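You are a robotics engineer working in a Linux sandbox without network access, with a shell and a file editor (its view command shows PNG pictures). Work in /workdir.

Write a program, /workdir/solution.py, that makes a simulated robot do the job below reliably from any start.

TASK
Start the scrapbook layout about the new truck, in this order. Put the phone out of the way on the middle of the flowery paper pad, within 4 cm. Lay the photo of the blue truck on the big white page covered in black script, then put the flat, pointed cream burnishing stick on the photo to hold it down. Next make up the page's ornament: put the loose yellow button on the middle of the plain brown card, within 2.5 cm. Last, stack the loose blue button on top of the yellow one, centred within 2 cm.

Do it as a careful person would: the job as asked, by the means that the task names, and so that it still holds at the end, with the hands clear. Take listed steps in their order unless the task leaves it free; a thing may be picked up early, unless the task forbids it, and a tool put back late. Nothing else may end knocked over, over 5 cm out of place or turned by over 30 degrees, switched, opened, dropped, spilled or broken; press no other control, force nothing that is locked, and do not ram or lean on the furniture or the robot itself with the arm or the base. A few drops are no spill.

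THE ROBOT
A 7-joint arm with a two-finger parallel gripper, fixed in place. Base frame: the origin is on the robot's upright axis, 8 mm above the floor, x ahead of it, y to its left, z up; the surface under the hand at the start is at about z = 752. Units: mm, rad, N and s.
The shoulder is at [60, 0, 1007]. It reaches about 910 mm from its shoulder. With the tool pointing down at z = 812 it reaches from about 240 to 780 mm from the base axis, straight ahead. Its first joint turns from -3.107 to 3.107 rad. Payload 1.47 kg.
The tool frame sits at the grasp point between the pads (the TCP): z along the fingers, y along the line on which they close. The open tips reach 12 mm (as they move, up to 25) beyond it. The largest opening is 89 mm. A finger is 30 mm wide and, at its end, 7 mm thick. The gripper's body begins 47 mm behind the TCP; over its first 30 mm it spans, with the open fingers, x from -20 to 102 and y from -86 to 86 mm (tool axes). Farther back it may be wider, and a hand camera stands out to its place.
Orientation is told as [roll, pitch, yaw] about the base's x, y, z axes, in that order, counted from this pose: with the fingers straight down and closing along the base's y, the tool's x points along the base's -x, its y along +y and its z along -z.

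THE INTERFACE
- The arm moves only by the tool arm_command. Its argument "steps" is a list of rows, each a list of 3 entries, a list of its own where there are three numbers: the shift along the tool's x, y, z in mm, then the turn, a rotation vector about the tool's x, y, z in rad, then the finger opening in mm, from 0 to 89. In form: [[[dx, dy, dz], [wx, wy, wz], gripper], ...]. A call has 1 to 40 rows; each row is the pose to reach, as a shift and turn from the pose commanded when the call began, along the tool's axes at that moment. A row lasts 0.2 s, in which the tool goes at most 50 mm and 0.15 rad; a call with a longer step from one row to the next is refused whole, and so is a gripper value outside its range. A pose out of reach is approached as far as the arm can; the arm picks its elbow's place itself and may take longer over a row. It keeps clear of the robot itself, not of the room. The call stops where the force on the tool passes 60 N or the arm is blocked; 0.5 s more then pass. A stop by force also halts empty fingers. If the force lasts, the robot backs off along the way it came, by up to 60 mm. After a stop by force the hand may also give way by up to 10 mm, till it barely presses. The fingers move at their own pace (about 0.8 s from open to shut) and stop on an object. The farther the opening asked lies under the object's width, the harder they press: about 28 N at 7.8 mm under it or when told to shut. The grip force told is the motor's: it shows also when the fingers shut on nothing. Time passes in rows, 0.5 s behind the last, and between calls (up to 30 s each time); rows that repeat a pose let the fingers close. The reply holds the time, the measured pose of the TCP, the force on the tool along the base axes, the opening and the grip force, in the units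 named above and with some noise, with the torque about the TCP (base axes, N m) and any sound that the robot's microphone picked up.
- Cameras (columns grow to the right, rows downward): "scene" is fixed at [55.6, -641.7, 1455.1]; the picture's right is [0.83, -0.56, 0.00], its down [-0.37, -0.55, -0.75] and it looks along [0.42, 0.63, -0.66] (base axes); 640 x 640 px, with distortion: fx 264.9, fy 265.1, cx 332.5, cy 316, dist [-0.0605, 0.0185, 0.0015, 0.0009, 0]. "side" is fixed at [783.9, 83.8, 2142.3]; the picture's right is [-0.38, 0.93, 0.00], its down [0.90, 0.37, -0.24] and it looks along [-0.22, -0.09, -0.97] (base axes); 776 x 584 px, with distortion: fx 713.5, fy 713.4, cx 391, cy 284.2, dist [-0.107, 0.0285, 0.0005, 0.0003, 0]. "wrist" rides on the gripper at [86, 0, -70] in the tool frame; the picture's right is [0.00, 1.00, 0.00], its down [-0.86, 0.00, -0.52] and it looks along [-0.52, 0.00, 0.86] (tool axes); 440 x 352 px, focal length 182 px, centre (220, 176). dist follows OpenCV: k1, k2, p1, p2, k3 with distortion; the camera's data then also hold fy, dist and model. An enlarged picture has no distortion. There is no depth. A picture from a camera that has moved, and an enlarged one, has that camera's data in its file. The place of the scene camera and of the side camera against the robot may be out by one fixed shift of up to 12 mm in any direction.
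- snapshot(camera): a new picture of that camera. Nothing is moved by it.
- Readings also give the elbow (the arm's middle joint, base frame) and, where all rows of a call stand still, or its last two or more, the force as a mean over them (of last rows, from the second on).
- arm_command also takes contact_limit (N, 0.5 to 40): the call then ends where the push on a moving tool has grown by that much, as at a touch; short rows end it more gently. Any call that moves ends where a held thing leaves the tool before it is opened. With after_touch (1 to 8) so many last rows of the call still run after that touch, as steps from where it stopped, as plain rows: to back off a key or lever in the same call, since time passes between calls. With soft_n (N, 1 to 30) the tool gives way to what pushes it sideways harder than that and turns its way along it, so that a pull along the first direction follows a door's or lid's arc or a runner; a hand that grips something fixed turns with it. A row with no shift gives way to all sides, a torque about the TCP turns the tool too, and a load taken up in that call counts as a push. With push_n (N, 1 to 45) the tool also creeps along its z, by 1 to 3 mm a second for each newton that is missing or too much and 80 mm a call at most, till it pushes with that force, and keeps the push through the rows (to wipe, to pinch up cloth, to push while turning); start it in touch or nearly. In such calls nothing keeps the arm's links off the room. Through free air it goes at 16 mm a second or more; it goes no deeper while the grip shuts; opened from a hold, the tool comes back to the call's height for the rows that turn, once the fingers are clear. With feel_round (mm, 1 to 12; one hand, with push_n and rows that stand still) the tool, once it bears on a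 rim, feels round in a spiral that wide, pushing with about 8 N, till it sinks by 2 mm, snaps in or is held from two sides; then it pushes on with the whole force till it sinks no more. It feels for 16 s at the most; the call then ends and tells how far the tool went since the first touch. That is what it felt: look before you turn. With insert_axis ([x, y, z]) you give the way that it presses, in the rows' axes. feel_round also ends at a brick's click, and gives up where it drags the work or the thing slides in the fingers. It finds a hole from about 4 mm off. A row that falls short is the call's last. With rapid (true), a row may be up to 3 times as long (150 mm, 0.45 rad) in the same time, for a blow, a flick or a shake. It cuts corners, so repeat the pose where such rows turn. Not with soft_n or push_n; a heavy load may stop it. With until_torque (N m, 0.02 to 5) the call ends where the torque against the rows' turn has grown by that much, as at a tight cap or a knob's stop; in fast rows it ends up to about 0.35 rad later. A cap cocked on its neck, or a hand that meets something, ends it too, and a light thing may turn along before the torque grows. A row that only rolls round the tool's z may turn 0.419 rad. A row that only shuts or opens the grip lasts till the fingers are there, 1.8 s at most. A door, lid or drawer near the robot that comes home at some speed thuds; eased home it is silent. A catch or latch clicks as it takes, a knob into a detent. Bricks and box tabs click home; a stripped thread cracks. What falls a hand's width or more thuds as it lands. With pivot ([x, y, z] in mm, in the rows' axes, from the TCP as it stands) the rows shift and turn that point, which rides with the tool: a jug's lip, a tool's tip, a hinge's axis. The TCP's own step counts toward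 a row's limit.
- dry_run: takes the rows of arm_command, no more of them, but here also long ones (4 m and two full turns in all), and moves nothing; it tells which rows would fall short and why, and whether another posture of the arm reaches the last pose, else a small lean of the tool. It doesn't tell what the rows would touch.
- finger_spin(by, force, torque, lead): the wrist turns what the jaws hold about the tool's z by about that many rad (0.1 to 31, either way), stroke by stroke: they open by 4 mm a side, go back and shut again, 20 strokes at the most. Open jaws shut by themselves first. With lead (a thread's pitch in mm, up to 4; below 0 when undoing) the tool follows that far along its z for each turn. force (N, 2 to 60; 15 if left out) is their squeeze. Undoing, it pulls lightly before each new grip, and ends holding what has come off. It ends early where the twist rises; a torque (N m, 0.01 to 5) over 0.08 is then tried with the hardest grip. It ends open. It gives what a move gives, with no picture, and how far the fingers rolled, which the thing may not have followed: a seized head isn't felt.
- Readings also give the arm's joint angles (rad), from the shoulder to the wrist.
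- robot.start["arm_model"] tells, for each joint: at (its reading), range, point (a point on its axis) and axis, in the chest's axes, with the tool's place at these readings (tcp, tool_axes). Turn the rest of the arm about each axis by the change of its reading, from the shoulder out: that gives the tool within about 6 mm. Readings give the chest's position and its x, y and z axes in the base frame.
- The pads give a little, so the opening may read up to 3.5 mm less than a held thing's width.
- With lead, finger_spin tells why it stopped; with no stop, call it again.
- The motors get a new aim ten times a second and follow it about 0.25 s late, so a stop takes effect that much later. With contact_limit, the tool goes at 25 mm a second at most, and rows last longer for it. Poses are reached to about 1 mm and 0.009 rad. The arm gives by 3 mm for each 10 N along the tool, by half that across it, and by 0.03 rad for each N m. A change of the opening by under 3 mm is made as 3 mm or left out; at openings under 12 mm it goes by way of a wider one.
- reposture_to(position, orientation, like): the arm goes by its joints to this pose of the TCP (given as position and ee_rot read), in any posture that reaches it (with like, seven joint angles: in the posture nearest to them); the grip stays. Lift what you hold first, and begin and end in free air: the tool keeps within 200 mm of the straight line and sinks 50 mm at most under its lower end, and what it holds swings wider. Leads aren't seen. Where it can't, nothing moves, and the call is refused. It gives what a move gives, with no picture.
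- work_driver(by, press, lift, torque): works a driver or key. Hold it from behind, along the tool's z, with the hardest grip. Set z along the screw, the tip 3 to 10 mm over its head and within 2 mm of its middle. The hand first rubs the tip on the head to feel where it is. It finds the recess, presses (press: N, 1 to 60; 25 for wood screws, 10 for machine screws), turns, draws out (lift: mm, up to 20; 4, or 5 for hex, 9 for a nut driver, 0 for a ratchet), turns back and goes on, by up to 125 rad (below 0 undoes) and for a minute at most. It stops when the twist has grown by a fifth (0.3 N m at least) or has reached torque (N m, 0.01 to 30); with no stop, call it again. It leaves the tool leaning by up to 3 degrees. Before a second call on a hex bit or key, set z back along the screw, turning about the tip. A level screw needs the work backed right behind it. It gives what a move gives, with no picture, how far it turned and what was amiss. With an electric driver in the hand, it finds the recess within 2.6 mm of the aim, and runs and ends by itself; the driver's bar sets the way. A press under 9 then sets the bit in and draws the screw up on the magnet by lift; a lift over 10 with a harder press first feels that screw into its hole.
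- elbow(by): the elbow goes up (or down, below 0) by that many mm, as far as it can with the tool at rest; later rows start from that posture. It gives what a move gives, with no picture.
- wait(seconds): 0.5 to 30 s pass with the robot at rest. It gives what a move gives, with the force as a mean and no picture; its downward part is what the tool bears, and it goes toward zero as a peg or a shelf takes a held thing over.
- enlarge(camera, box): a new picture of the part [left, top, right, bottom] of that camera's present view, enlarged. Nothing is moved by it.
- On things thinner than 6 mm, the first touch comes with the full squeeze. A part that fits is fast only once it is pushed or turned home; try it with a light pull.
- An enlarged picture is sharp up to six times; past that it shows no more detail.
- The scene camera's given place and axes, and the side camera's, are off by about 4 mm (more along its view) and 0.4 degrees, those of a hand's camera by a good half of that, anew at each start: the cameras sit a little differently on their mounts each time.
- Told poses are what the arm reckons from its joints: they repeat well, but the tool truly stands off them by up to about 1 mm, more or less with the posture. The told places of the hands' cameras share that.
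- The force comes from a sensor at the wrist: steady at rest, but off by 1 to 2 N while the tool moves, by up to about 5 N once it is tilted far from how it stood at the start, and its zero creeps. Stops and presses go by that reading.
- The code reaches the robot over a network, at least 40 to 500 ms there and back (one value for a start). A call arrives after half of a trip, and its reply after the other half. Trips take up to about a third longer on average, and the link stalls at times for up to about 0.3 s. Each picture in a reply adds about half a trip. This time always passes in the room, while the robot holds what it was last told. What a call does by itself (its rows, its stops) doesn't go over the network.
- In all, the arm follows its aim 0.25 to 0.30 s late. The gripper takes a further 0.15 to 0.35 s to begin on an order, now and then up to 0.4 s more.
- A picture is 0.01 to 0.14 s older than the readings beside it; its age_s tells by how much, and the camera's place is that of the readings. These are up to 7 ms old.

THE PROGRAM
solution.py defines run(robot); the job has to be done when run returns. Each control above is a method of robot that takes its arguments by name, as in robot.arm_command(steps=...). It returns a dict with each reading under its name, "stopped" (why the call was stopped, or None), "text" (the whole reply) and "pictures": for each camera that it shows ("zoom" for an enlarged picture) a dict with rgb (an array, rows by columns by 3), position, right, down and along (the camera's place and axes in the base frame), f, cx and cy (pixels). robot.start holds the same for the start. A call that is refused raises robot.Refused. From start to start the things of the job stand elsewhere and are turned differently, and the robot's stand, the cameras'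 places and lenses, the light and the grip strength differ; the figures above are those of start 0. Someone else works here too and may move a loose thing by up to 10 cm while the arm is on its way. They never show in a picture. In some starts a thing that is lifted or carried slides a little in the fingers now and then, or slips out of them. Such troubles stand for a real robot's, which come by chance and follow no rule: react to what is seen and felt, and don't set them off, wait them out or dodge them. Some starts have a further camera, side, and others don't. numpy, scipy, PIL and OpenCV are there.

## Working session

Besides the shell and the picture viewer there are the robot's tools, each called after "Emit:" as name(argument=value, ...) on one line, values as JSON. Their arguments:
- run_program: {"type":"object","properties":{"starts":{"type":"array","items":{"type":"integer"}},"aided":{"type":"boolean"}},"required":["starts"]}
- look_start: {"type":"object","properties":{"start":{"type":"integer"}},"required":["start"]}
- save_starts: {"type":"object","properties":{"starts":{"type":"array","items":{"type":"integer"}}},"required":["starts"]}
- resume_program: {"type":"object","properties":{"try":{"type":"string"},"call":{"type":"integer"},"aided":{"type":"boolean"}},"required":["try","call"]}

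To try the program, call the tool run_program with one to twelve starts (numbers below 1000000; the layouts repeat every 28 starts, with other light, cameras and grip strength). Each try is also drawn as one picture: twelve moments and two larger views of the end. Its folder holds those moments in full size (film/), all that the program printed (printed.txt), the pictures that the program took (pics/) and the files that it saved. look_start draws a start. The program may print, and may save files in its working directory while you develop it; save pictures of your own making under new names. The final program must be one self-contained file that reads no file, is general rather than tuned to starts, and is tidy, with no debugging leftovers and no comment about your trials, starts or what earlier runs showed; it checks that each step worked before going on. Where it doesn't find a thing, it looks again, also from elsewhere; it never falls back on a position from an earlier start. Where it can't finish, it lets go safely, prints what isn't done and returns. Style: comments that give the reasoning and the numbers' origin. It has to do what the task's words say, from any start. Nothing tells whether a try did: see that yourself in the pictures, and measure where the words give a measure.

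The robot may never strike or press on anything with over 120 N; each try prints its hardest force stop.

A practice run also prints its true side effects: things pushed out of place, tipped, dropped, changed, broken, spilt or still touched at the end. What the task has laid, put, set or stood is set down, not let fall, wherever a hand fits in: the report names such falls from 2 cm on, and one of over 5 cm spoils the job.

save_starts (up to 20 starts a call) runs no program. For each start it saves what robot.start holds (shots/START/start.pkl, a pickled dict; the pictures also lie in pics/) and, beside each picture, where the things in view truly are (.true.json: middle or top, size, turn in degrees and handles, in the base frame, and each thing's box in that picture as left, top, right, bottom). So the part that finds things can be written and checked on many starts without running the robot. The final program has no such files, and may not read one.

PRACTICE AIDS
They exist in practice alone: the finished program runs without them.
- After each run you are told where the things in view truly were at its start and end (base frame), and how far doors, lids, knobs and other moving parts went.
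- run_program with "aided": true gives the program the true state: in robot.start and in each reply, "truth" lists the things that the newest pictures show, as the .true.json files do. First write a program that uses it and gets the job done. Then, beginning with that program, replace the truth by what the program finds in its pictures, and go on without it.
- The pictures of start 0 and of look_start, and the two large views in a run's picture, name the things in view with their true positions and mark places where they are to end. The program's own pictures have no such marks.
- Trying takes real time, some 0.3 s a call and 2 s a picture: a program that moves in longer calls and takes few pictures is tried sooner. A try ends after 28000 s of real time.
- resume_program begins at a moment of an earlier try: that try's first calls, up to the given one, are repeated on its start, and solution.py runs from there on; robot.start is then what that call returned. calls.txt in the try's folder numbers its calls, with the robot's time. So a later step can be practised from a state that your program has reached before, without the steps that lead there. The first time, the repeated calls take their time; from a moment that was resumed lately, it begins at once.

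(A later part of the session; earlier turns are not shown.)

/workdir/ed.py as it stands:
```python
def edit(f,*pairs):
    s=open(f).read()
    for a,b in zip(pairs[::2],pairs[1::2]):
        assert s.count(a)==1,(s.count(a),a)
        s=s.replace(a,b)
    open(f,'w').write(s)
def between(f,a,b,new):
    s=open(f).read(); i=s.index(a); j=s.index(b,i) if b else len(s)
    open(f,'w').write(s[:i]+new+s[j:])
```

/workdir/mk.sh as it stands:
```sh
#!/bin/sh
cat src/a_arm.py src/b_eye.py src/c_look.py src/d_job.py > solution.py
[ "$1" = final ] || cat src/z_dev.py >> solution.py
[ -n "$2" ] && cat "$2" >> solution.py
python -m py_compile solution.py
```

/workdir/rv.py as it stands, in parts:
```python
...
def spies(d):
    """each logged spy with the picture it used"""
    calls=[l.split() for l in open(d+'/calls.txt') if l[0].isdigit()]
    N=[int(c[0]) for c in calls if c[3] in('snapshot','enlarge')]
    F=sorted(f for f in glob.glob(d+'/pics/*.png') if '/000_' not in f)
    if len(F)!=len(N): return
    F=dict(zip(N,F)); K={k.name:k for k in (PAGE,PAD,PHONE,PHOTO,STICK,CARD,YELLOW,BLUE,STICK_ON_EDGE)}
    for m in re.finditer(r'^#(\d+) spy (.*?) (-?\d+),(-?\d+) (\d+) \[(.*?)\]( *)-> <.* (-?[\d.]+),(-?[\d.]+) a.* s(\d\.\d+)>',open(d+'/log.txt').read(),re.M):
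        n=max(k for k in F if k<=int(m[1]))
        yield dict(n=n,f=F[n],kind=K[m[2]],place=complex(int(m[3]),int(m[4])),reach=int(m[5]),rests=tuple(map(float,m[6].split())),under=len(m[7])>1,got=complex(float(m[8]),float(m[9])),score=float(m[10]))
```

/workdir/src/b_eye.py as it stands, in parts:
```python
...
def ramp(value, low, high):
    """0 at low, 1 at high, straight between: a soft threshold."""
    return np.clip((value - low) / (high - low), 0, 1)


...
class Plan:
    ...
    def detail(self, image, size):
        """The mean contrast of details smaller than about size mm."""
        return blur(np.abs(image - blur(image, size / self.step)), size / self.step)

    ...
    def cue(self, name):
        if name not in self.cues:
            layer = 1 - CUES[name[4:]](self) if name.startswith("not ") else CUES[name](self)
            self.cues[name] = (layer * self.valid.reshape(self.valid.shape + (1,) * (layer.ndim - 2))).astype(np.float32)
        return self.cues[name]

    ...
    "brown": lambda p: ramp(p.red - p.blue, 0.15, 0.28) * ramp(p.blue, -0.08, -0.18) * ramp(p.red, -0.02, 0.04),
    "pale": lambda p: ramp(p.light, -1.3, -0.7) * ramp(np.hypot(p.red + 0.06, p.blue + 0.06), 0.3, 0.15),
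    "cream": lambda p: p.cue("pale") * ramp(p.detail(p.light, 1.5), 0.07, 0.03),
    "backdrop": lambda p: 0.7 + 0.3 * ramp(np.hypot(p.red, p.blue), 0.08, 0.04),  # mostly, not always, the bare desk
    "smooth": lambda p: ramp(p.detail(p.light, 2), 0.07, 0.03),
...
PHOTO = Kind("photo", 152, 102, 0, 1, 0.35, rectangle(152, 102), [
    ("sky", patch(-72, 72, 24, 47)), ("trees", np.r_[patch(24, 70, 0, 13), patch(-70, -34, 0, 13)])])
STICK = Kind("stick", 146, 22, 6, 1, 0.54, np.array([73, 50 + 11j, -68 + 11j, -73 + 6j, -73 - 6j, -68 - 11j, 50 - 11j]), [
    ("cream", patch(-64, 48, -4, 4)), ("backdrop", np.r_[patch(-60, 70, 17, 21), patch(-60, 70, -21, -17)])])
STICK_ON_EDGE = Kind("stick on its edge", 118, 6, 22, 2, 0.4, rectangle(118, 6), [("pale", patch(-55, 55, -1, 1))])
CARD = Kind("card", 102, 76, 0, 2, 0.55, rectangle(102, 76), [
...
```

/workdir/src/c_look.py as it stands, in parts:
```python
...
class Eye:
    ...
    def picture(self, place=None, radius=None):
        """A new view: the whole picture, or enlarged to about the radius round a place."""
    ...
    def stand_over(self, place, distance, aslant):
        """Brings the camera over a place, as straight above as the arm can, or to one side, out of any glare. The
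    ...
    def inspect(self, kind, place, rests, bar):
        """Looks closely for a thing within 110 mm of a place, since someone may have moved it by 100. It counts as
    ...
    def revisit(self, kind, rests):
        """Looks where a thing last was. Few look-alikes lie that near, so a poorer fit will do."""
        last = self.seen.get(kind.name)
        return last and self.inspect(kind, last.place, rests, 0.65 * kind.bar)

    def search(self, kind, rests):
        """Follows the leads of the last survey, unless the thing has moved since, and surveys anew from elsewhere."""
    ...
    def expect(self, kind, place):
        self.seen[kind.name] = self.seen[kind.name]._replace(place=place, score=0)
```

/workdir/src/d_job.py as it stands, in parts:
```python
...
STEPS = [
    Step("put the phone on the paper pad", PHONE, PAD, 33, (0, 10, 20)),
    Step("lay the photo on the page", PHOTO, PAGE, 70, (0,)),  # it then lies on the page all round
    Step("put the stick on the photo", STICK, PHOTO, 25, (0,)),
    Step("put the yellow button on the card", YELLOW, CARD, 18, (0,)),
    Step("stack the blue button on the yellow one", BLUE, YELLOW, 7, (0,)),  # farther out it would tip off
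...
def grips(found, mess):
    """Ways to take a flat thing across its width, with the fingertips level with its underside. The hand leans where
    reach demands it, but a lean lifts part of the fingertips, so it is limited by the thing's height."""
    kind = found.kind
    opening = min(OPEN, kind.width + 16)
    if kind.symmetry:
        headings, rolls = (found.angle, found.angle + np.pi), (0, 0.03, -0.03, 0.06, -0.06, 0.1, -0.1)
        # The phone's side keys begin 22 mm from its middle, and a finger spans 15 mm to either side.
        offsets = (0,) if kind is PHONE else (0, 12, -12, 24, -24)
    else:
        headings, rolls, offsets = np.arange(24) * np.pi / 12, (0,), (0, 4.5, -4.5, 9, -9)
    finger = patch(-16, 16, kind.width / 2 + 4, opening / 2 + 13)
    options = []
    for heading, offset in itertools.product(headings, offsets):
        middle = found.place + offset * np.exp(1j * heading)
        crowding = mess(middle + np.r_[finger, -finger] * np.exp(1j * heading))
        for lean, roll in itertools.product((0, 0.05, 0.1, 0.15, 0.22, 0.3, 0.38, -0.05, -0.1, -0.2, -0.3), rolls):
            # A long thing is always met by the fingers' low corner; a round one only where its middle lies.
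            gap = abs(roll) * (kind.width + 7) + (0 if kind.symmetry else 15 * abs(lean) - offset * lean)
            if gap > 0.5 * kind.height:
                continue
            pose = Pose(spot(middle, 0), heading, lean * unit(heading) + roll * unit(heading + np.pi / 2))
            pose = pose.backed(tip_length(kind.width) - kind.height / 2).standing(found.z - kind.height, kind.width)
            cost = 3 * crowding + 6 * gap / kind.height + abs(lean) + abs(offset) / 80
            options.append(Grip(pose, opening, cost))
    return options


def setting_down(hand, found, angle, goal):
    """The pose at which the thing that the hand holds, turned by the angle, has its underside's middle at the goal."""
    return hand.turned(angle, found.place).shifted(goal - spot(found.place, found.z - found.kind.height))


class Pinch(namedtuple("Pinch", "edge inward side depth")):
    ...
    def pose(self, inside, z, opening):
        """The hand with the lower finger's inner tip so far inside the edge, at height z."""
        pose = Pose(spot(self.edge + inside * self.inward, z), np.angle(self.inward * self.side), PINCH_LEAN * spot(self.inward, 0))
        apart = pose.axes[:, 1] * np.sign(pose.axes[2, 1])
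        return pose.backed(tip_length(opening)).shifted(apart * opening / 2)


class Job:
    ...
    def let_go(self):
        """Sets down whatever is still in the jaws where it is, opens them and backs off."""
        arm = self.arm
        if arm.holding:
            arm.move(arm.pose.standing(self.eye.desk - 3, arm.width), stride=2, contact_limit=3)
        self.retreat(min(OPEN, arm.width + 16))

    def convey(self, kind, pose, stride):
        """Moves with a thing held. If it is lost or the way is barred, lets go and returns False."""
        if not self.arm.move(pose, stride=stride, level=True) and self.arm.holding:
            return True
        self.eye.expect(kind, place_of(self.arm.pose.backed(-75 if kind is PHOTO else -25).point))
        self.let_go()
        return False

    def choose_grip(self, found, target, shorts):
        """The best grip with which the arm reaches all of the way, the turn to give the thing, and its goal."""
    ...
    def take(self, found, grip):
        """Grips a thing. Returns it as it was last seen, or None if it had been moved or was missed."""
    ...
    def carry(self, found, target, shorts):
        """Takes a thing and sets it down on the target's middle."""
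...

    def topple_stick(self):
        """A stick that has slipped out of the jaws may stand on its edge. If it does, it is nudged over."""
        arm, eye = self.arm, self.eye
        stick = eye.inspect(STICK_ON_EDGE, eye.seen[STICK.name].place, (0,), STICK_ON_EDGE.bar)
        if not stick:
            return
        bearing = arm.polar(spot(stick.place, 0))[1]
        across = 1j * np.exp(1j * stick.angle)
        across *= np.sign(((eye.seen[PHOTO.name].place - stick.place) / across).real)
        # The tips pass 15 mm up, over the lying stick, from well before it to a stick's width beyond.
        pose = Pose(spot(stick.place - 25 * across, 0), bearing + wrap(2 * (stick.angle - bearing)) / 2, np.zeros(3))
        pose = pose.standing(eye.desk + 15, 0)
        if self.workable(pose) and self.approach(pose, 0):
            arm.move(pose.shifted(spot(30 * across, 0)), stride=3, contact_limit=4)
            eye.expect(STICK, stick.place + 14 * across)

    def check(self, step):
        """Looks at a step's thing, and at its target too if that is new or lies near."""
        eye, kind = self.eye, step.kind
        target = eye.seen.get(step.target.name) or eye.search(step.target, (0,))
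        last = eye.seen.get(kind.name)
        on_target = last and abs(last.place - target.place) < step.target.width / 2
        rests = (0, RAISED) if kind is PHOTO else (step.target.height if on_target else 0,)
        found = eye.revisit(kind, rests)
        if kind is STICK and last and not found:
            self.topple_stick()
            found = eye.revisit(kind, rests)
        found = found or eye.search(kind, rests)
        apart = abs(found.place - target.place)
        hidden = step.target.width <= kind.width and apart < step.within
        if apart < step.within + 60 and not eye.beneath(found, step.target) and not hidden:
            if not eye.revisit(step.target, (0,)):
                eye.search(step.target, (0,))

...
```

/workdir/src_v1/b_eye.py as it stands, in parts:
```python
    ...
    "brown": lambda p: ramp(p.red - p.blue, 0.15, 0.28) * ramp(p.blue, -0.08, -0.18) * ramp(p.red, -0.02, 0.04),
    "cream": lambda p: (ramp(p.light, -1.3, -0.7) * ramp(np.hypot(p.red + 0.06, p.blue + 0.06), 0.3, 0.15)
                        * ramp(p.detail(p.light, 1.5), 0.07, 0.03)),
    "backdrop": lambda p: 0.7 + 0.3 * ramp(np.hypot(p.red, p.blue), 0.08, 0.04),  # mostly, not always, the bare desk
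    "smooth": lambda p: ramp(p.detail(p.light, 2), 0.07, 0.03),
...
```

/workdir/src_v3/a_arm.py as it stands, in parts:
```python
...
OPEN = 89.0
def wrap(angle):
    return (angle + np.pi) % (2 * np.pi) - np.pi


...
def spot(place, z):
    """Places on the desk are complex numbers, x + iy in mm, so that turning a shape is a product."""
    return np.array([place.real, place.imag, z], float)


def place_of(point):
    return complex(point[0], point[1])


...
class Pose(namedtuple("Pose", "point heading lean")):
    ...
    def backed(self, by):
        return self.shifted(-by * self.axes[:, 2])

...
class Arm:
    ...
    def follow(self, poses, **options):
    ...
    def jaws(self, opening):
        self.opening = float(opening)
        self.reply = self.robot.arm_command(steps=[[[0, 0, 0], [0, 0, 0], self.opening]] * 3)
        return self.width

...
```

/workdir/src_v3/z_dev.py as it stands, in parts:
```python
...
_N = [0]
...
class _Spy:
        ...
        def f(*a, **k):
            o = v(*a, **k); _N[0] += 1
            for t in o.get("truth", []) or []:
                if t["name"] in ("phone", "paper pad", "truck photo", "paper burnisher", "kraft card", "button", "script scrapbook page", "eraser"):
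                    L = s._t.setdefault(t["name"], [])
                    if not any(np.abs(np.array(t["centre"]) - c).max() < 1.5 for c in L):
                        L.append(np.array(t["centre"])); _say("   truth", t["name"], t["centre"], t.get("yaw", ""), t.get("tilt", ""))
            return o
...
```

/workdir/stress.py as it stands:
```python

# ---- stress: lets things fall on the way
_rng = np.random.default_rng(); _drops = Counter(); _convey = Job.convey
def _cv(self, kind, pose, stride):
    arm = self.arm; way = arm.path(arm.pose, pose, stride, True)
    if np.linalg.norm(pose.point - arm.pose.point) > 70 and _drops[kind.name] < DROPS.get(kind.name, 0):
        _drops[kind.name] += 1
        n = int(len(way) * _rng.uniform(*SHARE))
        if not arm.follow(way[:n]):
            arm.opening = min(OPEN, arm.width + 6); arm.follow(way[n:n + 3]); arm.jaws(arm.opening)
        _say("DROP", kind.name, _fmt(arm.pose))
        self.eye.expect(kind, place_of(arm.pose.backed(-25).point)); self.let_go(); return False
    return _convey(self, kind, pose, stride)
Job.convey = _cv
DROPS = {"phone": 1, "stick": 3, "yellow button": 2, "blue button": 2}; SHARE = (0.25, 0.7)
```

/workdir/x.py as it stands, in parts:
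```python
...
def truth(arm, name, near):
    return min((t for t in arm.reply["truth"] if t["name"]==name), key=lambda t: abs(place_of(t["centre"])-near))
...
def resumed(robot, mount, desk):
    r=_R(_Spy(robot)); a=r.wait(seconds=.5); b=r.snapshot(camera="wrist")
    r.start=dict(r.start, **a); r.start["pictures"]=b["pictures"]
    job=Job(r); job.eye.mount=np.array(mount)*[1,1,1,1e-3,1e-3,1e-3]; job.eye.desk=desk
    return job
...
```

```bash
cd /workdir && python - <<'E'
from ed import *
between('src/d_job.py','    def topple_stick','    def check','')
edit('src/d_job.py','''        found = eye.revisit(kind, rests)
        if kind is STICK and last and not found:
            self.topple_stick()
            found = eye.revisit(kind, rests)
        found = found or eye.search(kind, rests)
''','''        found = eye.revisit(kind, rests) or eye.search(kind, rests)
''','''(0, 12, -12, 24, -24)''','''range(-48, 49, 12)''')
between('src/b_eye.py','STICK_ON_EDGE','CARD =','')
edit('src/b_eye.py','''    "pale": lambda p: ramp(p.light, -1.3, -0.7) * ramp(np.hypot(p.red + 0.06, p.blue + 0.06), 0.3, 0.15),
    "cream": lambda p: p.cue("pale") * ramp(p.detail(p.light, 1.5), 0.07, 0.03),
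''','''    "cream": lambda p: (ramp(p.light, -1.3, -0.7) * ramp(np.hypot(p.red + 0.06, p.blue + 0.06), 0.3, 0.15)
                        * ramp(p.detail(p.light, 1.5), 0.07, 0.03)),
''')
edit('rv.py',',STICK_ON_EDGE','')
E
cat > x1.py <<'E'
def run(robot):
    job=resumed(robot,[1.,4.4,-4.1,4.8,-1.,-.3],759.1); arm,eye=job.arm,job.eye
    N='paper burnisher'; step=STEPS[2]; er=505-45j; rng=np.random.default_rng(1)
    eye.stand_over(er,350,False); eye.picture(er,180)
    eye.inspect(PHOTO,527-294j,(0,),.3); eye.inspect(STICK,522-290j,(0,),.3)
    def tr():
        try: t=truth(arm,N,er); d=place_of(t['centre'])-er; return f"({d.real:.0f},{d.imag:.0f},z{t['centre'][2]-763:.0f} y{t['yaw']:.0f} t{t['tilt']})"
        except ValueError: return '(?)'
    for dx,dy,a in CASES:
        job.misses=[]; f=eye.seen['stick']; o=[]
        grip,_,_=job.choose_grip(f,eye.seen['photo'],(0,)); f=job.take(f,grip)
        if f:
            there=setting_down(arm.pose,f,wrap(2*(a-f.angle))/2,spot(er+complex(dx,dy),eye.desk))
            if job.convey(STICK,arm.pose.backed(27),12) and job.convey(STICK,there.backed(27),40):
                arm.jaws(30); eye.expect(STICK,place_of(arm.pose.point)); job.let_go()
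        try:
            for k in range(5):
                job.check(step); f,t=eye.seen['stick'],eye.seen['photo']
                if abs(f.place-t.place)<25: o.append('OK'); break
                o.append(tr()+f"s{f.score:.2f}#{_N[0]}"); job.carry(f,t,(0,))
            else: print(*o,'FAILED'); break
        except GiveUp as e: print(*o,e); break
        eye.stand_over(er,300,False); eye.picture(er,150); arm.jaws(89); t=truth(arm,'eraser',er)
        print(*o,f"eraser moved {abs(place_of(t['centre'])-er):.0f} y{t['yaw']} t{t['tilt']}",flush=True); er=place_of(t['centre'])
CASES=[(0,27,0),(20,-32,.2),(-20,-18,0),(60,0,0),(0,0,.5),(-40,5,.3),(10,14,.2),(85,0,.1),(-25,-10,-.2),(0,3,.15),(10,0,0)]
E
cat exp_arm.py x1.py > x.py; ./mk.sh dev x.py
```

```text
(no output)
```

Emit:
resume_program(try="022_start10", call=95, aided=true)

```text
start 10: the program ran to its end; ended at 1281 s after 468 calls; force stops 0; side effects: burnisher tipped; picture: runs/035_start10/film.png
truly, at the start (base frame, mm): phone middle [503.0, -249.0, 766.0], turned -75.0 degrees; paper pad middle [768.0, 119.0, 763.0], turned -92.0 degrees; truck photo middle [505.0, -45.0, 771.0], its own corners [[432.0, 10.0, 770.0], [426.0, -91.0, 770.0], [578.0, -101.0, 770.0], [584.0, 1.0, 770.0]], 100% lying open; script scrapbook page middle [525.0, -288.0, 760.0], its own corners [[378.0, -130.0, 760.0], [367.0, -435.0, 760.0], [672.0, -445.0, 760.0], [682.0, -141.0, 760.0]], 100% lying open; paper burnisher middle [569.0, 14.0, 763.0], turned -16.0 degrees; button middle [743.0, -256.0, 761.0], turned -38.0 degrees; kraft card middle [414.0, 169.0, 760.0], its own corners [[363.0, 206.0, 760.0], [363.0, 130.0, 760.0], [465.0, 131.0, 760.0], [464.0, 207.0, 760.0]], 100% lying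 open; button middle [729.0, -3.0, 761.0], turned 107.0 degrees; stamp cleaning pad lid middle [802.0, -248.0, 771.0], turned -92.0 degrees; stamp cleaning pad middle [802.0, -248.0, 766.0], turned -92.0 degrees; teal ink pad lid middle [806.0, -153.0, 771.0], turned -92.0 degrees; teal ink pad middle [806.0, -153.0, 766.0], turned -92.0 degrees; journaling pen middle [768.0, -406.0, 764.0], turned -89.0 degrees; black ink pad lid middle [810.0, -58.0, 771.0], turned -92.0 degrees; black ink pad middle [810.0, -58.0, 766.0], turned -92.0 degrees; pink dotted paper middle [575.0, 131.0, 761.0], its own corners [[495.0, 202.0, 761.0], [504.0, 50.0, 761.0], [656.0, 60.0, 761.0], [647.0, 212.0, 761.0]], 100% lying open
truly, at the end (base frame, mm): phone middle [766.0, 119.0, 772.0], turned -80.0 degrees; paper pad middle [768.0, 119.0, 763.0], turned -92.0 degrees; truck photo middle [529.0, -294.0, 760.0], its own corners [[454.0, -242.0, 760.0], [452.0, -344.0, 760.0], [605.0, -346.0, 760.0], [606.0, -244.0, 760.0]], 100% lying open; script scrapbook page middle [527.0, -290.0, 760.0], its own corners [[381.0, -131.0, 760.0], [368.0, -435.0, 760.0], [672.0, -449.0, 760.0], [686.0, -145.0, 760.0]], 100% lying open; paper burnisher middle [527.0, -292.0, 764.0], turned -23.0 degrees; button middle [743.0, -256.0, 761.0], turned -38.0 degrees; kraft card middle [414.0, 169.0, 760.0], its own corners [[363.0, 206.0, 760.0], [363.0, 130.0, 760.0], [465.0, 131.0, 760.0], [464.0, 207.0, 760.0]], 100% lying open; button middle [729.0, -3.0, 761.0], turned 107.0 degrees; eraser middle [509.0, -48.0, 765.0], turned -5.0 degrees; pink dotted paper middle [575.0, 131.0, 761.0], its own corners [[495.0, 202.0, 761.0], [504.0, 50.0, 761.0], [656.0, 60.0, 761.0], [647.0, 212.0, 761.0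]], 100% lying open; green sprig paper middle [582.0, 139.0, 760.0], its own corners [[507.0, 217.0, 760.0], [504.0, 64.0, 760.0], [656.0, 61.0, 760.0], [660.0, 213.0, 760.0]], 100% lying open; yellow check paper middle [588.0, 147.0, 760.0], its own corners [[521.0, 231.0, 760.0], [504.0, 79.0, 760.0], [655.0, 62.0, 760.0], [672.0, 214.0, 760.0]], 100% lying open; embossing crank middle [610.0, 320.0, 883.0], turned to 0.0 degrees (shut 0.0, open 1440.0); paper pad's cover middle [766.0, 119.0, 766.0], turned to -0.0 degrees (shut 0.0, open 180.0); black ink pad lid middle [810.0, -58.0, 771.0], turned -92.0 degrees; black ink pad middle [810.0, -58.0, 766.0], turned -92.0 degrees
truly, parts that move: embossing crank turns from 0 (shut) to 1440 (open) degrees: 0 at the start, 0 to 0 on the way, 0 at the end; paper pad's cover turns from 0 (shut) to 180 (open) degrees: -0 at the start, -0 to -0 on the way, -0 at the end; punch lever turns from 0 (shut) to 12 (open) degrees: -0 at the start, -0 to -0 on the way, -0 at the end; embossing folder's lid turns from 0 (shut) to 110 (open) degrees: -0 at the start, -0 to -0 on the way, -0 at the end; embossing folder slides from 0 (shut) to 200 (open) mm: 0 at the start, 0 to 0 on the way, 0 at the end
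(27,-75,z0 y-8 t0)s0.87#25 (26,-211,z0 y-20 t0)s0.67#41 OK eraser moved 0 y-2.0 t0
OK eraser moved 0 y-2.0 t0
(-20,-51,z0 y-7 t180)s0.91#94 (16,-177,z0 y-17 t180)s0.71#110 OK eraser moved 0 y-2.0 t0
OK eraser moved 0 y-2.0 t0
(-1,-4,z11 y44 t180)s0.81#161 OK eraser moved 2 y-7.0 t0
(-42,23,z0 y19 t180)s0.91#198 (5,-95,z0 y-3 t180)s0.82#214 OK eraser moved 0 y-6.0 t0
(9,29,z0 y-4 t180)s0.88#251 (9,29,z0 y-4 t180)s0.88#261 OK eraser moved 1 y-5.0 t0
(87,-1,z6 y8 t175)s0.93#296 OK eraser moved 0 y-5.0 t0
(-9,-40,z0 y-16 t180)s0.92#332 (-10,-52,z0 y-16 t180)s0.92#346 OK eraser moved 0 y-5.0 t0
(?)s0.88#382 (?)s0.89#392 OK eraser moved 1 y-5.0 t0
(21,-34,z0 y-4 t180)s0.89#428 (21,-34,z0 y-4 t180)s0.88#438 (21,-34,z0 y-4 t180)s0.89#448 OK eraser moved 2 y-5.0 t0
```

```bash
cd /workdir && sed -n '/spy card/,$p' runs/033_start22/log.txt | grep -vE "choose_grip|spy |carry|let_go|leads" | cut -c1-130 | sed -n '1,48p'; echo;  sed -n '/spy card/,$p' runs/032_start21/log.txt | grep -vE "choose_grip|spy |carry|let_go|leads|take" | cut -c1-130
```

```text
#201 touch P(608,-137,779.4 h6.02 l0.00,0.00) -> None at P(609,-137,779.6 h-0.26 l0.00,0.00) low 755.3 w 38.1
#203 jaws 18.5 -> 21.6 
#203 take <yellow button 608.0,-136.7 a0 z759.1 s0.97> G(P(608,-137,780.3 h6.02 l0.00,0.00) c0.00) -> <yellow button 608.4,-137.2 
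#204    truth button [608.0, -137.0, 784.0] -92.0 0
#205    truth button [561.0, -51.0, 783.0] -84.0 0
#206    truth button [538.0, -16.0, 757.0] -79.0 0
#207 jaws 27.6 -> 27.5 
#207 DROP yellow button P(535,-14,808.1 h-0.04 l0.00,0.00)
#208 jaws 43.5 -> 43.5 
#217 touch P(538,-17,779.4 h4.71 l0.00,0.00) -> None at P(538,-16,779.8 h-1.57 l-0.00,0.01) low 755.3 w 37.6
#219 jaws 18.5 -> 22.1 
#219 take <yellow button 537.7,-16.1 a0 z759.1 s0.97> G(P(538,-16,780.3 h4.71 l0.00,-0.00) c0.01) -> <yellow button 538.1,-16.7 a0
#220    truth button [538.0, -17.0, 783.0] -79.0 0
#221    truth button [407.0, 90.0, 783.0] -6.0 0
#222    truth button [397.0, 93.0, 757.0] 1.0 0
#223 jaws 28.1 -> 27.5 
#223 DROP yellow button P(370,104,806.9 h0.04 l-0.00,-0.00)
#224 jaws 43.5 -> 43.5 
#235 touch P(401,85,779.4 h5.24 l0.00,0.00) -> None at P(401,85,779.6 h-1.04 l0.00,0.00) low 755.2 w 37.6
#237    truth button [400.0, 88.0, 763.0] 4.0 14
#237    truth kraft card [360.0, 128.0, 759.0]  
#237 jaws 18.5 -> 22.1 
#237 take <yellow button 396.8,94.6 a0 z759.1 s0.95> G(P(401,87,780.3 h5.24 l0.00,0.00) c0.31) -> <yellow button 396.6,93.2 a0 z75
#238    truth button [399.0, 88.0, 789.0] 4.0 14
#238    truth kraft card [356.0, 133.0, 757.0]  
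#239    truth button [334.0, 118.0, 791.0] 87.0 14
#240 in_hand yellow button [-9.2 0.8 22.5] -> [-9.3 -3.0 22.5] 
#241    truth button [363.0, 136.0, 790.0] 87.0 14
#242    truth button [362.0, 135.0, 769.0] 87.0 14
#243    truth button [363.0, 135.0, 763.0] 87.0 14
#243    truth kraft card [356.0, 133.0, 755.0]  
#243 touch P(365,137,781.7 h0.41 l0.01,0.00) -> None at P(365,136,781.6 h0.41 l0.01,0.00) low 756.3 w 22.1
#245    truth button [365.0, 129.0, 757.0] 89.0 1
#245    truth kraft card [359.0, 125.0, 755.0]  
#245 jaws 38 -> 37.6 
#246 in_hand yellow button [-9.3 -3.0 22.5] -> [-3.0 6.8 22.5] 
#247    truth button [362.0, 135.0, 757.0] 90.0 2
#247    truth kraft card [356.0, 131.0, 755.0]  
#248    truth button [361.0, 135.0, 760.0] 89.0 3
#249 in_hand yellow button [-3.0 6.8 22.5] -> [0.5 6.8 22.5] 
#260 touch P(602,-67,779.4 h0.00 l0.00,0.00) -> None at P(602,-67,779.5 h-0.00 l-0.00,-0.00) low 755.1 w 38.4
#262 jaws 18.5 -> 22.1 
#262 take <blue button 602.6,-66.4 a0 z759.1 s0.97> G(P(603,-66,780.3 h0.00 l0.00,0.00) c0.00) -> <blue button 602.1,-67.1 a0 z759
#263    truth button [602.0, -67.0, 783.0] -96.0 0
#264    truth button [560.0, -11.0, 784.0] -91.0 0
#265    truth button [547.0, 3.0, 757.0] -93.0 5
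#266 jaws 28.1 -> 27.5 
#266 DROP blue button P(529,20,809.1 h0.12 l-0.00,0.00)

#100 touch P(655,-184,787.8 h6.02 l0.00,0.00) -> None at P(656,-184,788.4 h-0.26 l0.00,0.00) low 764.2 w 38.5
#102 jaws 18.5 -> 22.0 
#103    truth button [654.0, -184.0, 792.0] 150.0 0
#104    truth button [339.0, 187.0, 791.0] -161.0 0
#105    truth button [325.0, 190.0, 792.0] -159.0 0
#106 in_hand yellow button [-0.5 0.1 21.7] -> [2.3 -0.3 21.7] 
#107    truth button [354.0, 208.0, 793.0] -159.0 0
#108    truth button [352.0, 210.0, 772.0] -159.0 0
#109    truth button [352.0, 209.0, 767.0] -159.0 0
#109 touch P(354,210,789.2 h0.63 l-0.01,0.00) -> None at P(354,210,790.5 h0.63 l-0.01,0.00) low 765.2 w 22.0
#111 jaws 38 -> 37.6 
#112 in_hand yellow button [2.3 -0.3 21.7] -> [1.0 -0.5 21.7] 
#123 touch P(665,-10,787.8 h0.00 l0.00,0.00) -> None at P(666,-11,789.0 h0.01 l-0.01,0.00) low 764.7 w 38.5
#125 jaws 18.5 -> 22.0 
#126    truth button [664.0, -11.0, 792.0] 58.0 0
#127    truth button [322.0, 187.0, 796.0] 94.0 0
#128 in_hand blue button [0.3 -0.4 21.0] -> [2.0 -0.6 21.0] 
#129    truth button [351.0, 208.0, 796.0] 94.0 0
#130    truth button [351.0, 209.0, 775.0] 94.0 0
#131    truth button [350.0, 209.0, 769.0] 94.0 0
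#131 touch P(352,209,792.5 h0.62 l-0.00,-0.00) -> None at P(351,210,792.8 h0.62 l-0.01,-0.00) low 767.5 w 22.0
#133 jaws 38 -> 37.6 
#134 in_hand blue button [2.0 -0.6 21.0] -> [0.5 0.3 21.0] 
#138 work -> None 
#146 work -> None 
#146 cpu 41
```

```bash
cd /workdir && python - <<'E'
from ed import *
edit('stress.py','arm.opening = min(OPEN, arm.width + 6); arm.follow(way[n:n + 3]); arm.jaws(arm.opening)','arm.jaws(min(OPEN, arm.width + 7)); arm.follow(way[n:n + 2])',
'{"phone": 1, "stick": 3, "yellow button": 2, "blue button": 2}; SHARE = (0.25, 0.7)','{"phone": 2, "stick": 2, "yellow button": 3, "blue button": 2}; SHARE = (0.25, 0.55)')
E
./mk.sh dev stress.py
```

```text
(no output)
```

Emit:
run_program(starts=[32,42,43,51], aided=true)

```text
start 32: the program ran to its end; ended at 563 s after 268 calls; force stops 0; side effects: button yellow tipped; button was let fall 2 cm into its place; picture: runs/036_start32/film.png
truly, at the start (base frame, mm): phone middle [519.0, -215.0, 769.0], turned -95.0 degrees; paper pad middle [665.0, 138.0, 767.0], turned 98.0 degrees; truck photo middle [400.0, -5.0, 775.0], its own corners [[327.0, 50.0, 774.0], [321.0, -51.0, 774.0], [474.0, -60.0, 774.0], [479.0, 42.0, 774.0]], 100% lying open; script scrapbook page middle [421.0, -247.0, 764.0], its own corners [[274.0, -90.0, 764.0], [265.0, -395.0, 764.0], [569.0, -404.0, 764.0], [578.0, -99.0, 764.0]], 100% lying open; paper burnisher middle [278.0, -14.0, 766.0], turned -18.0 degrees; button middle [792.0, -117.0, 765.0], turned -91.0 degrees; kraft card middle [308.0, 209.0, 764.0], its own corners [[256.0, 246.0, 764.0], [258.0, 170.0, 764.0], [359.0, 171.0, 764.0], [358.0, 248.0, 764.0]], 100% lying open; button middle [775.0, 7.0, 765.0], turned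 102.0 degrees; pink dotted paper middle [470.0, 172.0, 764.0], its own corners [[388.0, 243.0, 764.0], [399.0, 91.0, 764.0], [551.0, 101.0, 764.0], [540.0, 253.0, 764.0]], 100% lying open; green sprig paper middle [476.0, 180.0, 764.0], its own corners [[401.0, 257.0, 764.0], [398.0, 105.0, 764.0], [551.0, 102.0, 764.0], [554.0, 255.0, 764.0]], 100% lying open; yellow check paper middle [482.0, 188.0, 764.0], its own corners [[414.0, 271.0, 764.0], [399.0, 120.0, 764.0], [550.0, 104.0, 764.0], [566.0, 255.0, 764.0]], 100% lying open; paper pad's cover middle [667.0, 138.0, 769.0], turned to -0.0 degrees (shut 0.0, open 180.0); embossing crank middle [503.0, 361.0, 886.0], turned to 0.0 degrees (shut 0.0, open 1440.0); black ink pad lid middle [705.0, -15.0, 775.0], turned -92.0 degrees; black ink pad middle [705.0, -15.0, 769.0], turned -92.0 degrees; blank gift tag middle [587.0, 314.0, 764.0], its own corners [[616.0, 335.0, 764.0], [548.0, 338.0, 764.0], [546.0, 293.0, 764.0], [615.0, 290.0, 764.0]], 100% lying open
truly, at the end (base frame, mm): phone middle [670.0, 140.0, 775.0], turned -74.0 degrees; paper pad middle [665.0, 138.0, 767.0], turned 98.0 degrees; truck photo middle [425.0, -246.0, 764.0], its own corners [[352.0, -190.0, 764.0], [346.0, -292.0, 764.0], [498.0, -301.0, 764.0], [504.0, -199.0, 764.0]], 100% lying open; script scrapbook page middle [421.0, -248.0, 764.0], its own corners [[274.0, -91.0, 764.0], [264.0, -396.0, 764.0], [569.0, -405.0, 764.0], [578.0, -100.0, 764.0]], 100% lying open; paper burnisher middle [421.0, -242.0, 767.0], turned -27.0 degrees; button middle [576.0, 104.0, 765.0], turned -148.0 degrees; kraft card middle [308.0, 209.0, 764.0], its own corners [[256.0, 246.0, 764.0], [258.0, 170.0, 764.0], [359.0, 171.0, 764.0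], [358.0, 248.0, 764.0]], 100% lying open; button middle [775.0, 7.0, 765.0], turned 102.0 degrees; pink dotted paper middle [483.0, 148.0, 764.0], its own corners [[403.0, 221.0, 764.0], [411.0, 69.0, 764.0], [563.0, 76.0, 764.0], [556.0, 228.0, 764.0]], 100% lying open; green sprig paper middle [489.0, 156.0, 764.0], its own corners [[416.0, 235.0, 764.0], [410.0, 83.0, 764.0], [562.0, 77.0, 764.0], [568.0, 230.0, 764.0]], 100% lying open; yellow check paper middle [495.0, 164.0, 764.0], its own corners [[429.0, 249.0, 764.0], [410.0, 98.0, 764.0], [562.0, 79.0, 764.0], [580.0, 230.0, 764.0]], 100% lying open; eraser middle [400.0, -5.0, 769.0], turned -2.0 degrees; embossing crank middle [503.0, 361.0, 886.0], turned to 0.0 degrees (shut 0.0, open 1440.0); paper pad's cover middle [667.0, 138.0, 770.0], turned to -0.0 degrees (shut 0.0, open 180.0); black ink pad lid middle [716.0, -13.0, 775.0], turned -90.0 degrees; black ink pad middle [716.0, -13.0, 769.0], turned -90.0 degrees
truly, parts that move: paper pad's cover turns from 0 (shut) to 180 (open) degrees: -0 at the start, -0 to -0 on the way, -0 at the end; embossing crank turns from 0 (shut) to 1440 (open) degrees: 0 at the start, 0 to 0 on the way, 0 at the end; punch lever turns from 0 (shut) to 12 (open) degrees: -0 at the start, -0 to -0 on the way, -0 at the end; embossing folder's lid turns from 0 (shut) to 110 (open) degrees: -0 at the start, -0 to -0 on the way, -0 at the end; embossing folder slides from 0 (shut) to 200 (open) mm: 0 at the start, 0 to 0 on the way, 0 at the end; phone side key slides from 0 (shut) to 1 (open) mm: -0 at the start, -0 to -0 on the way, -0 at the end; volume down key slides from 0 (shut) to 1 (open) mm: -0 at the start, -0 to -0 on the way, -0 at the end; volume up key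 slides from 0 (shut) to 1 (open) mm: -0 at the start, -0 to -0 on the way, -0 at the end
Stopped, as eight attempts failed. Not done: put the yellow button on the card; stack the blue button on the yellow one.

start 42: the program ran to its end; ended at 962 s after 390 calls; force stops 0; side effects: none; picture: runs/036_start42/film.png
truly, at the start (base frame, mm): phone middle [522.0, -241.0, 758.0], turned -56.0 degrees; paper pad middle [747.0, 287.0, 756.0], turned -87.0 degrees; truck photo middle [499.0, 100.0, 764.0], its own corners [[422.0, 150.0, 763.0], [424.0, 48.0, 763.0], [576.0, 51.0, 763.0], [574.0, 153.0, 763.0]], 100% lying open; script scrapbook page middle [539.0, -140.0, 753.0], its own corners [[379.0, 5.0, 753.0], [395.0, -299.0, 753.0], [699.0, -284.0, 753.0], [684.0, 20.0, 753.0]], 100% lying open; paper burnisher middle [390.0, 47.0, 755.0], turned 14.0 degrees; button middle [704.0, -49.0, 754.0], turned 1.0 degrees; kraft card middle [390.0, 306.0, 753.0], its own corners [[336.0, 339.0, 753.0], [343.0, 263.0, 753.0], [444.0, 273.0, 753.0], [437.0, 349.0, 753.0]], 100% lying open; button middle [782.0, 178.0, 754.0], turned 83.0 degrees; stamp cleaning pad lid middle [812.0, -76.0, 764.0], turned -87.0 degrees; stamp cleaning pad middle [812.0, -76.0, 758.0], turned -87.0 degrees; teal ink pad lid middle [808.0, 19.0, 764.0], turned -87.0 degrees; teal ink pad middle [808.0, 19.0, 758.0], turned -87.0 degrees; pink dotted paper middle [554.0, 282.0, 754.0], its own corners [[467.0, 346.0, 754.0], [490.0, 195.0, 753.0], [641.0, 218.0, 754.0], [618.0, 369.0, 754.0]], 100% lying open; green sprig paper middle [560.0, 290.0, 753.0], its own corners [[479.0, 362.0, 753.0], [488.0, 210.0, 753.0], [640.0, 219.0, 753.0], [631.0,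 371.0, 753.0]], 100% lying open; journaling pen middle [793.0, -237.0, 757.0], turned -84.0 degrees
truly, at the end (base frame, mm): phone middle [747.0, 288.0, 765.0], turned -70.0 degrees; paper pad middle [747.0, 287.0, 756.0], turned -88.0 degrees; truck photo middle [546.0, -143.0, 753.0], its own corners [[468.0, -95.0, 753.0], [471.0, -197.0, 753.0], [624.0, -192.0, 753.0], [620.0, -90.0, 753.0]], 100% lying open; script scrapbook page middle [539.0, -140.0, 753.0], its own corners [[379.0, 5.0, 753.0], [395.0, -300.0, 753.0], [700.0, -284.0, 753.0], [684.0, 20.0, 753.0]], 100% lying open; paper burnisher middle [542.0, -141.0, 756.0], turned -21.0 degrees; button middle [388.0, 305.0, 755.0], turned -18.0 degrees; kraft card middle [389.0, 306.0, 753.0], its own corners [[335.0, 339.0, 753.0], [342.0, 263.0, 753.0], [443.0, 273.0, 753.0], [436.0, 348.0, 753.0]], 100% lying open; button middle [386.0, 304.0, 758.0], turned 126.0 degrees; road trip stamp middle [332.0, 479.0, 765.0], turned -80.0 degrees; eraser middle [499.0, 100.0, 758.0], turned 3.0 degrees; pink dotted paper middle [557.0, 278.0, 754.0], its own corners [[473.0, 344.0, 754.0], [491.0, 193.0, 753.0], [642.0, 211.0, 754.0], [624.0, 363.0, 754.0]], 100% lying open; green sprig paper middle [563.0, 286.0, 753.0], its own corners [[484.0, 360.0, 753.0], [490.0, 207.0, 753.0], [642.0, 213.0, 753.0], [637.0, 365.0, 753.0]], 100% lying open; yellow check paper middle [569.0, 294.0, 753.0], its own corners [[497.0, 374.0, 753.0], [489.0, 222.0, 753.0], [641.0, 214.0, 753.0], [649.0, 366.0, 753.0]], 100% lying open; embossing crank middle [572.0, 473.0, 876.0], turned to 0.0 degrees (shut 0.0, open 1440.0); love it stamp middle [329.0, 541.0, 765.0], turned -86.0 degrees; embossing folder's lid middle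 [462.0, 574.0, 791.0], turned to -0.0 degrees (shut 0.0, open 110.0)
truly, parts that move: embossing crank turns from 0 (shut) to 1440 (open) degrees: 0 at the start, 0 to 0 on the way, 0 at the end; paper pad's cover turns from 0 (shut) to 180 (open) degrees: -0 at the start, -0 to -0 on the way, -0 at the end; embossing folder's lid turns from 0 (shut) to 110 (open) degrees: -0 at the start, -0 to -0 on the way, -0 at the end; embossing folder slides from 0 (shut) to 200 (open) mm: 0 at the start, 0 to 0 on the way, 0 at the end; volume up key slides from 0 (shut) to 1 (open) mm: -0 at the start, -0 to -0 on the way, -0 at the end; volume down key slides from 0 (shut) to 1 (open) mm: -0 at the start, -0 to -0 on the way, -0 at the end; phone side key slides from 0 (shut) to 1 (open) mm: -0 at the start, -0 to -0 on the way, -0 at the end; punch lever turns from 0 (shut) to 12 (open) degrees: -0 at the start, -0 to -0 on the way, -0 at the end

start 43: the program ran to its end; ended at 253 s after 130 calls; force stops 0; side effects: none; picture: runs/036_start43/film.png
truly, at the start (base frame, mm): phone middle [522.0, -186.0, 770.0], turned 73.0 degrees; paper pad middle [767.0, 143.0, 767.0], turned 173.0 degrees; truck photo middle [431.0, 6.0, 775.0], its own corners [[361.0, 65.0, 775.0], [350.0, -36.0, 775.0], [501.0, -53.0, 775.0], [513.0, 48.0, 775.0]], 100% lying open; script scrapbook page middle [438.0, -237.0, 764.0], its own corners [[300.0, -72.0, 764.0], [274.0, -376.0, 764.0], [577.0, -402.0, 764.0], [603.0, -98.0, 764.0]], 100% lying open; paper burnisher middle [303.0, 52.0, 767.0], turned 168.0 degrees; button middle [656.0, -49.0, 766.0], turned -87.0 degrees; kraft card middle [351.0, 224.0, 764.0], its own corners [[301.0, 264.0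, 764.0], [298.0, 188.0, 764.0], [400.0, 184.0, 764.0], [403.0, 261.0, 764.0]], 100% lying open; button middle [791.0, -24.0, 766.0], turned -124.0 degrees; embossing crank middle [554.0, 366.0, 887.0], turned to 0.0 degrees (shut 0.0, open 1440.0); pink dotted paper middle [510.0, 179.0, 765.0], its own corners [[433.0, 254.0, 765.0], [435.0, 102.0, 765.0], [587.0, 104.0, 765.0], [585.0, 256.0, 765.0]], 100% lying open; green sprig paper middle [517.0, 186.0, 764.0], its own corners [[446.0, 268.0, 764.0], [435.0, 116.0, 764.0], [587.0, 105.0, 764.0], [598.0, 257.0, 764.0]], 100% lying open; yellow check paper middle [524.0, 194.0, 764.0], its own corners [[461.0, 281.0, 764.0], [436.0, 131.0, 764.0], [587.0, 106.0, 764.0], [611.0, 257.0, 764.0]], 100% lying open; blank gift tag middle [635.0, 314.0, 764.0], its own corners [[665.0, 334.0, 764.0], [597.0, 340.0, 764.0], [593.0, 295.0, 764.0], [661.0, 289.0, 764.0]], 100% lying open; embossing folder's lid middle [458.0, 480.0, 802.0], turned to -0.0 degrees (shut 0.0, open 110.0); embossing machine middle [564.0, 471.0, 821.0], turned -95.0 degrees; embossing folder middle [461.0, 480.0, 797.0], slid to 0.0 (shut 0.0, open 200.0)
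truly, at the end (base frame, mm): phone middle [718.0, 26.0, 780.0], turned 89.0 degrees; paper pad middle [767.0, 144.0, 767.0], turned 174.0 degrees; truck photo middle [431.0, 6.0, 775.0], its own corners [[361.0, 65.0, 775.0], [350.0, -36.0, 775.0], [501.0, -53.0, 775.0], [513.0, 48.0, 775.0]], 100% lying open; script scrapbook page middle [438.0, -238.0, 764.0], its own corners [[299.0, -73.0, 764.0], [274.0, -377.0, 764.0], [577.0, -402.0, 764.0], [603.0, -98.0, 764.0]], 100% lying open; paper burnisher middle [303.0, 52.0, 767.0], turned 168.0 degrees; button middle [656.0, -49.0, 766.0], turned -87.0 degrees; kraft card middle [351.0, 224.0, 764.0], its own corners [[301.0, 264.0, 764.0], [298.0, 188.0, 764.0], [400.0, 184.0, 764.0], [403.0, 261.0, 764.0]], 100% lying open; button middle [791.0, -24.0, 766.0], turned -124.0 degrees; black ink pad lid middle [739.0, -33.0, 775.0], turned -96.0 degrees; teal ink pad lid middle [728.0, -117.0, 775.0], turned -95.0 degrees; paper pad's cover middle [768.0, 146.0, 770.0], turned to -0.0 degrees (shut 0.0, open 180.0); pink dotted paper middle [510.0, 179.0, 765.0], its own corners [[433.0, 254.0, 765.0], [435.0, 102.0, 765.0], [587.0, 104.0, 765.0], [585.0, 256.0, 765.0]], 100% lying open; green sprig paper middle [517.0, 186.0, 764.0], its own corners [[446.0, 268.0, 764.0], [435.0, 116.0, 764.0], [587.0, 105.0, 764.0], [598.0, 257.0, 764.0]], 100% lying open; yellow check paper middle [524.0, 194.0, 764.0], its own corners [[461.0, 281.0, 764.0], [436.0, 131.0, 764.0], [587.0, 106.0, 764.0], [611.0, 257.0, 764.0]], 100% lying open; stamp cleaning pad lid middle [718.0, -211.0, 775.0], turned -95.0 degrees; stamp cleaning pad middle [718.0, -211.0, 770.0], turned -95.0 degrees
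truly, parts that move: embossing crank turns from 0 (shut) to 1440 (open) degrees: 0 at the start, 0 to 0 on the way, 0 at the end; embossing folder's lid turns from 0 (shut) to 110 (open) degrees: -0 at the start, -0 to -0 on the way, -0 at the end; embossing folder slides from 0 (shut) to 200 (open) mm: 0 at the start, 0 to 0 on the way, 0 at the end; punch lever turns from 0 (shut) to 12 (open) degrees: -0 at the start, -0 to -0 on the way, -0 at the end; paper pad's cover turns from 0 (shut) to 180 (open) degrees: -0 at the start, -0 to -0 on the way, -0 at the end; volume up key slides from 0 (shut) to 1 (open) mm: -0 at the start, -0 to -0 on the way, -0 at the end; volume down key slides from 0 (shut) to 1 (open) mm: -0 at the start, -0 to -0 on the way, -0 at the end; phone side key slides from 0 (shut) to 1 (open) mm: -0 at the start, -0 to -0 on the way, -0 at the end
Stopped, as eight attempts failed. Not done: put the phone on the paper pad; lay the photo on the page; put the stick on the photo; put the yellow button on the card; stack the blue button on the yellow one.

start 51: the program ran to its end; ended at 245 s after 125 calls; force stops 0; side effects: none; picture: runs/036_start51/film.png
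truly, at the start (base frame, mm): phone middle [477.0, -271.0, 760.0], turned -51.0 degrees; paper pad middle [722.0, 262.0, 758.0], turned 176.0 degrees; truck photo middle [402.0, 77.0, 766.0], its own corners [[326.0, 127.0, 765.0], [326.0, 26.0, 765.0], [479.0, 26.0, 765.0], [478.0, 128.0, 765.0]], 100% lying open; script scrapbook page middle [438.0, -164.0, 755.0], its own corners [[281.0, -16.0, 755.0], [290.0, -321.0, 755.0], [595.0, -312.0, 755.0], [585.0, -7.0, 755.0]], 100% lying open; paper burnisher middle [209.0, 276.0, 757.0], turned 90.0 degrees; button middle [793.0, 62.0, 756.0], turned 42.0 degrees; kraft card middle [297.0, 284.0, 755.0], its own corners [[244.0, 318.0, 755.0], [249.0, 242.0, 755.0], [351.0, 250.0, 755.0], [345.0, 326.0, 755.0]], 100% lying open; button middle [533.0, 125.0, 756.0], turned -39.0 degrees; stamp cleaning pad lid middle [712.0, -106.0, 766.0], turned -89.0 degrees; teal ink pad lid middle [710.0, -11.0, 766.0], turned -89.0 degrees; stamp cleaning pad middle [712.0, -106.0, 760.0], turned -89.0 degrees; teal ink pad middle [710.0, -11.0, 760.0], turned -89.0 degrees; black ink pad lid middle [707.0, 84.0, 766.0], turned -89.0 degrees; black ink pad middle [707.0, 84.0, 760.0], turned -89.0 degrees; journaling pen middle [689.0, -266.0, 759.0], turned -86.0 degrees; pink dotted paper middle [461.0, 257.0, 755.0], its own corners [[375.0, 323.0, 755.0], [395.0, 172.0, 755.0], [546.0, 192.0, 755.0], [527.0, 343.0, 755.0]], 100% lying open
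truly, at the end (base frame, mm): phone middle [670.0, -43.0, 773.0], turned -65.0 degrees; paper pad middle [722.0, 262.0, 758.0], turned 176.0 degrees; truck photo middle [402.0, 77.0, 766.0], its own corners [[326.0, 127.0, 765.0], [326.0, 26.0, 765.0], [479.0, 26.0, 765.0], [478.0, 128.0, 765.0]], 100% lying open; script scrapbook page middle [437.0, -164.0, 755.0], its own corners [[280.0, -16.0, 755.0], [289.0, -321.0, 755.0], [593.0, -313.0, 755.0], [585.0, -8.0, 755.0]], 100% lying open; paper burnisher middle [209.0, 276.0, 757.0], turned 90.0 degrees; button middle [793.0, 62.0, 756.0], turned 42.0 degrees; kraft card middle [297.0, 284.0, 755.0], its own corners [[244.0, 318.0, 755.0], [249.0, 242.0, 755.0], [351.0, 250.0, 755.0], [345.0, 326.0, 755.0]], 100% lying open; button middle [533.0, 125.0, 756.0], turned -39.0 degrees; phone side key middle [714.0, -68.0, 780.0], slid to -0.0 (shut 0.0, open 1.0); teal ink pad lid middle [717.0, -17.0, 766.0], turned -90.0 degrees; stamp cleaning pad lid middle [714.0, -112.0, 766.0], turned -90.0 degrees; stamp cleaning pad middle [714.0, -112.0, 760.0], turned -90.0 degrees; black ink pad lid middle [707.0, 84.0, 766.0], turned -89.0 degrees; black ink pad middle [707.0, 84.0, 760.0], turned -89.0 degrees; journaling pen middle [689.0, -266.0, 759.0], turned -86.0 degrees; pencil middle [718.0, -275.0, 758.0], turned -90.0 degrees
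truly, parts that move: embossing crank turns from 0 (shut) to 1440 (open) degrees: 0 at the start, 0 to 0 on the way, 0 at the end; embossing folder's lid turns from 0 (shut) to 110 (open) degrees: -0 at the start, -0 to -0 on the way, -0 at the end; embossing folder slides from 0 (shut) to 200 (open) mm: 0 at the start, 0 to 0 on the way, 0 at the end; volume up key slides from 0 (shut) to 1 (open) mm: -0 at the start, -0 to -0 on the way, -0 at the end; volume down key slides from 0 (shut) to 1 (open) mm: -0 at the start, -0 to -0 on the way, -0 at the end; phone side key slides from 0 (shut) to 1 (open) mm: -0 at the start, -0 to -0 on the way, -0 at the end; paper pad's cover turns from 0 (shut) to 180 (open) degrees: -0 at the start, -0 to -0 on the way, -0 at the end; punch lever turns from 0 (shut) to 12 (open) degrees: -0 at the start, -0 to -0 on the way, -0 at the end
Stopped, as eight attempts failed. Not done: put the phone on the paper pad; lay the photo on the page; put the stick on the photo; put the yellow button on the card; stack the blue button on the yellow one.
```

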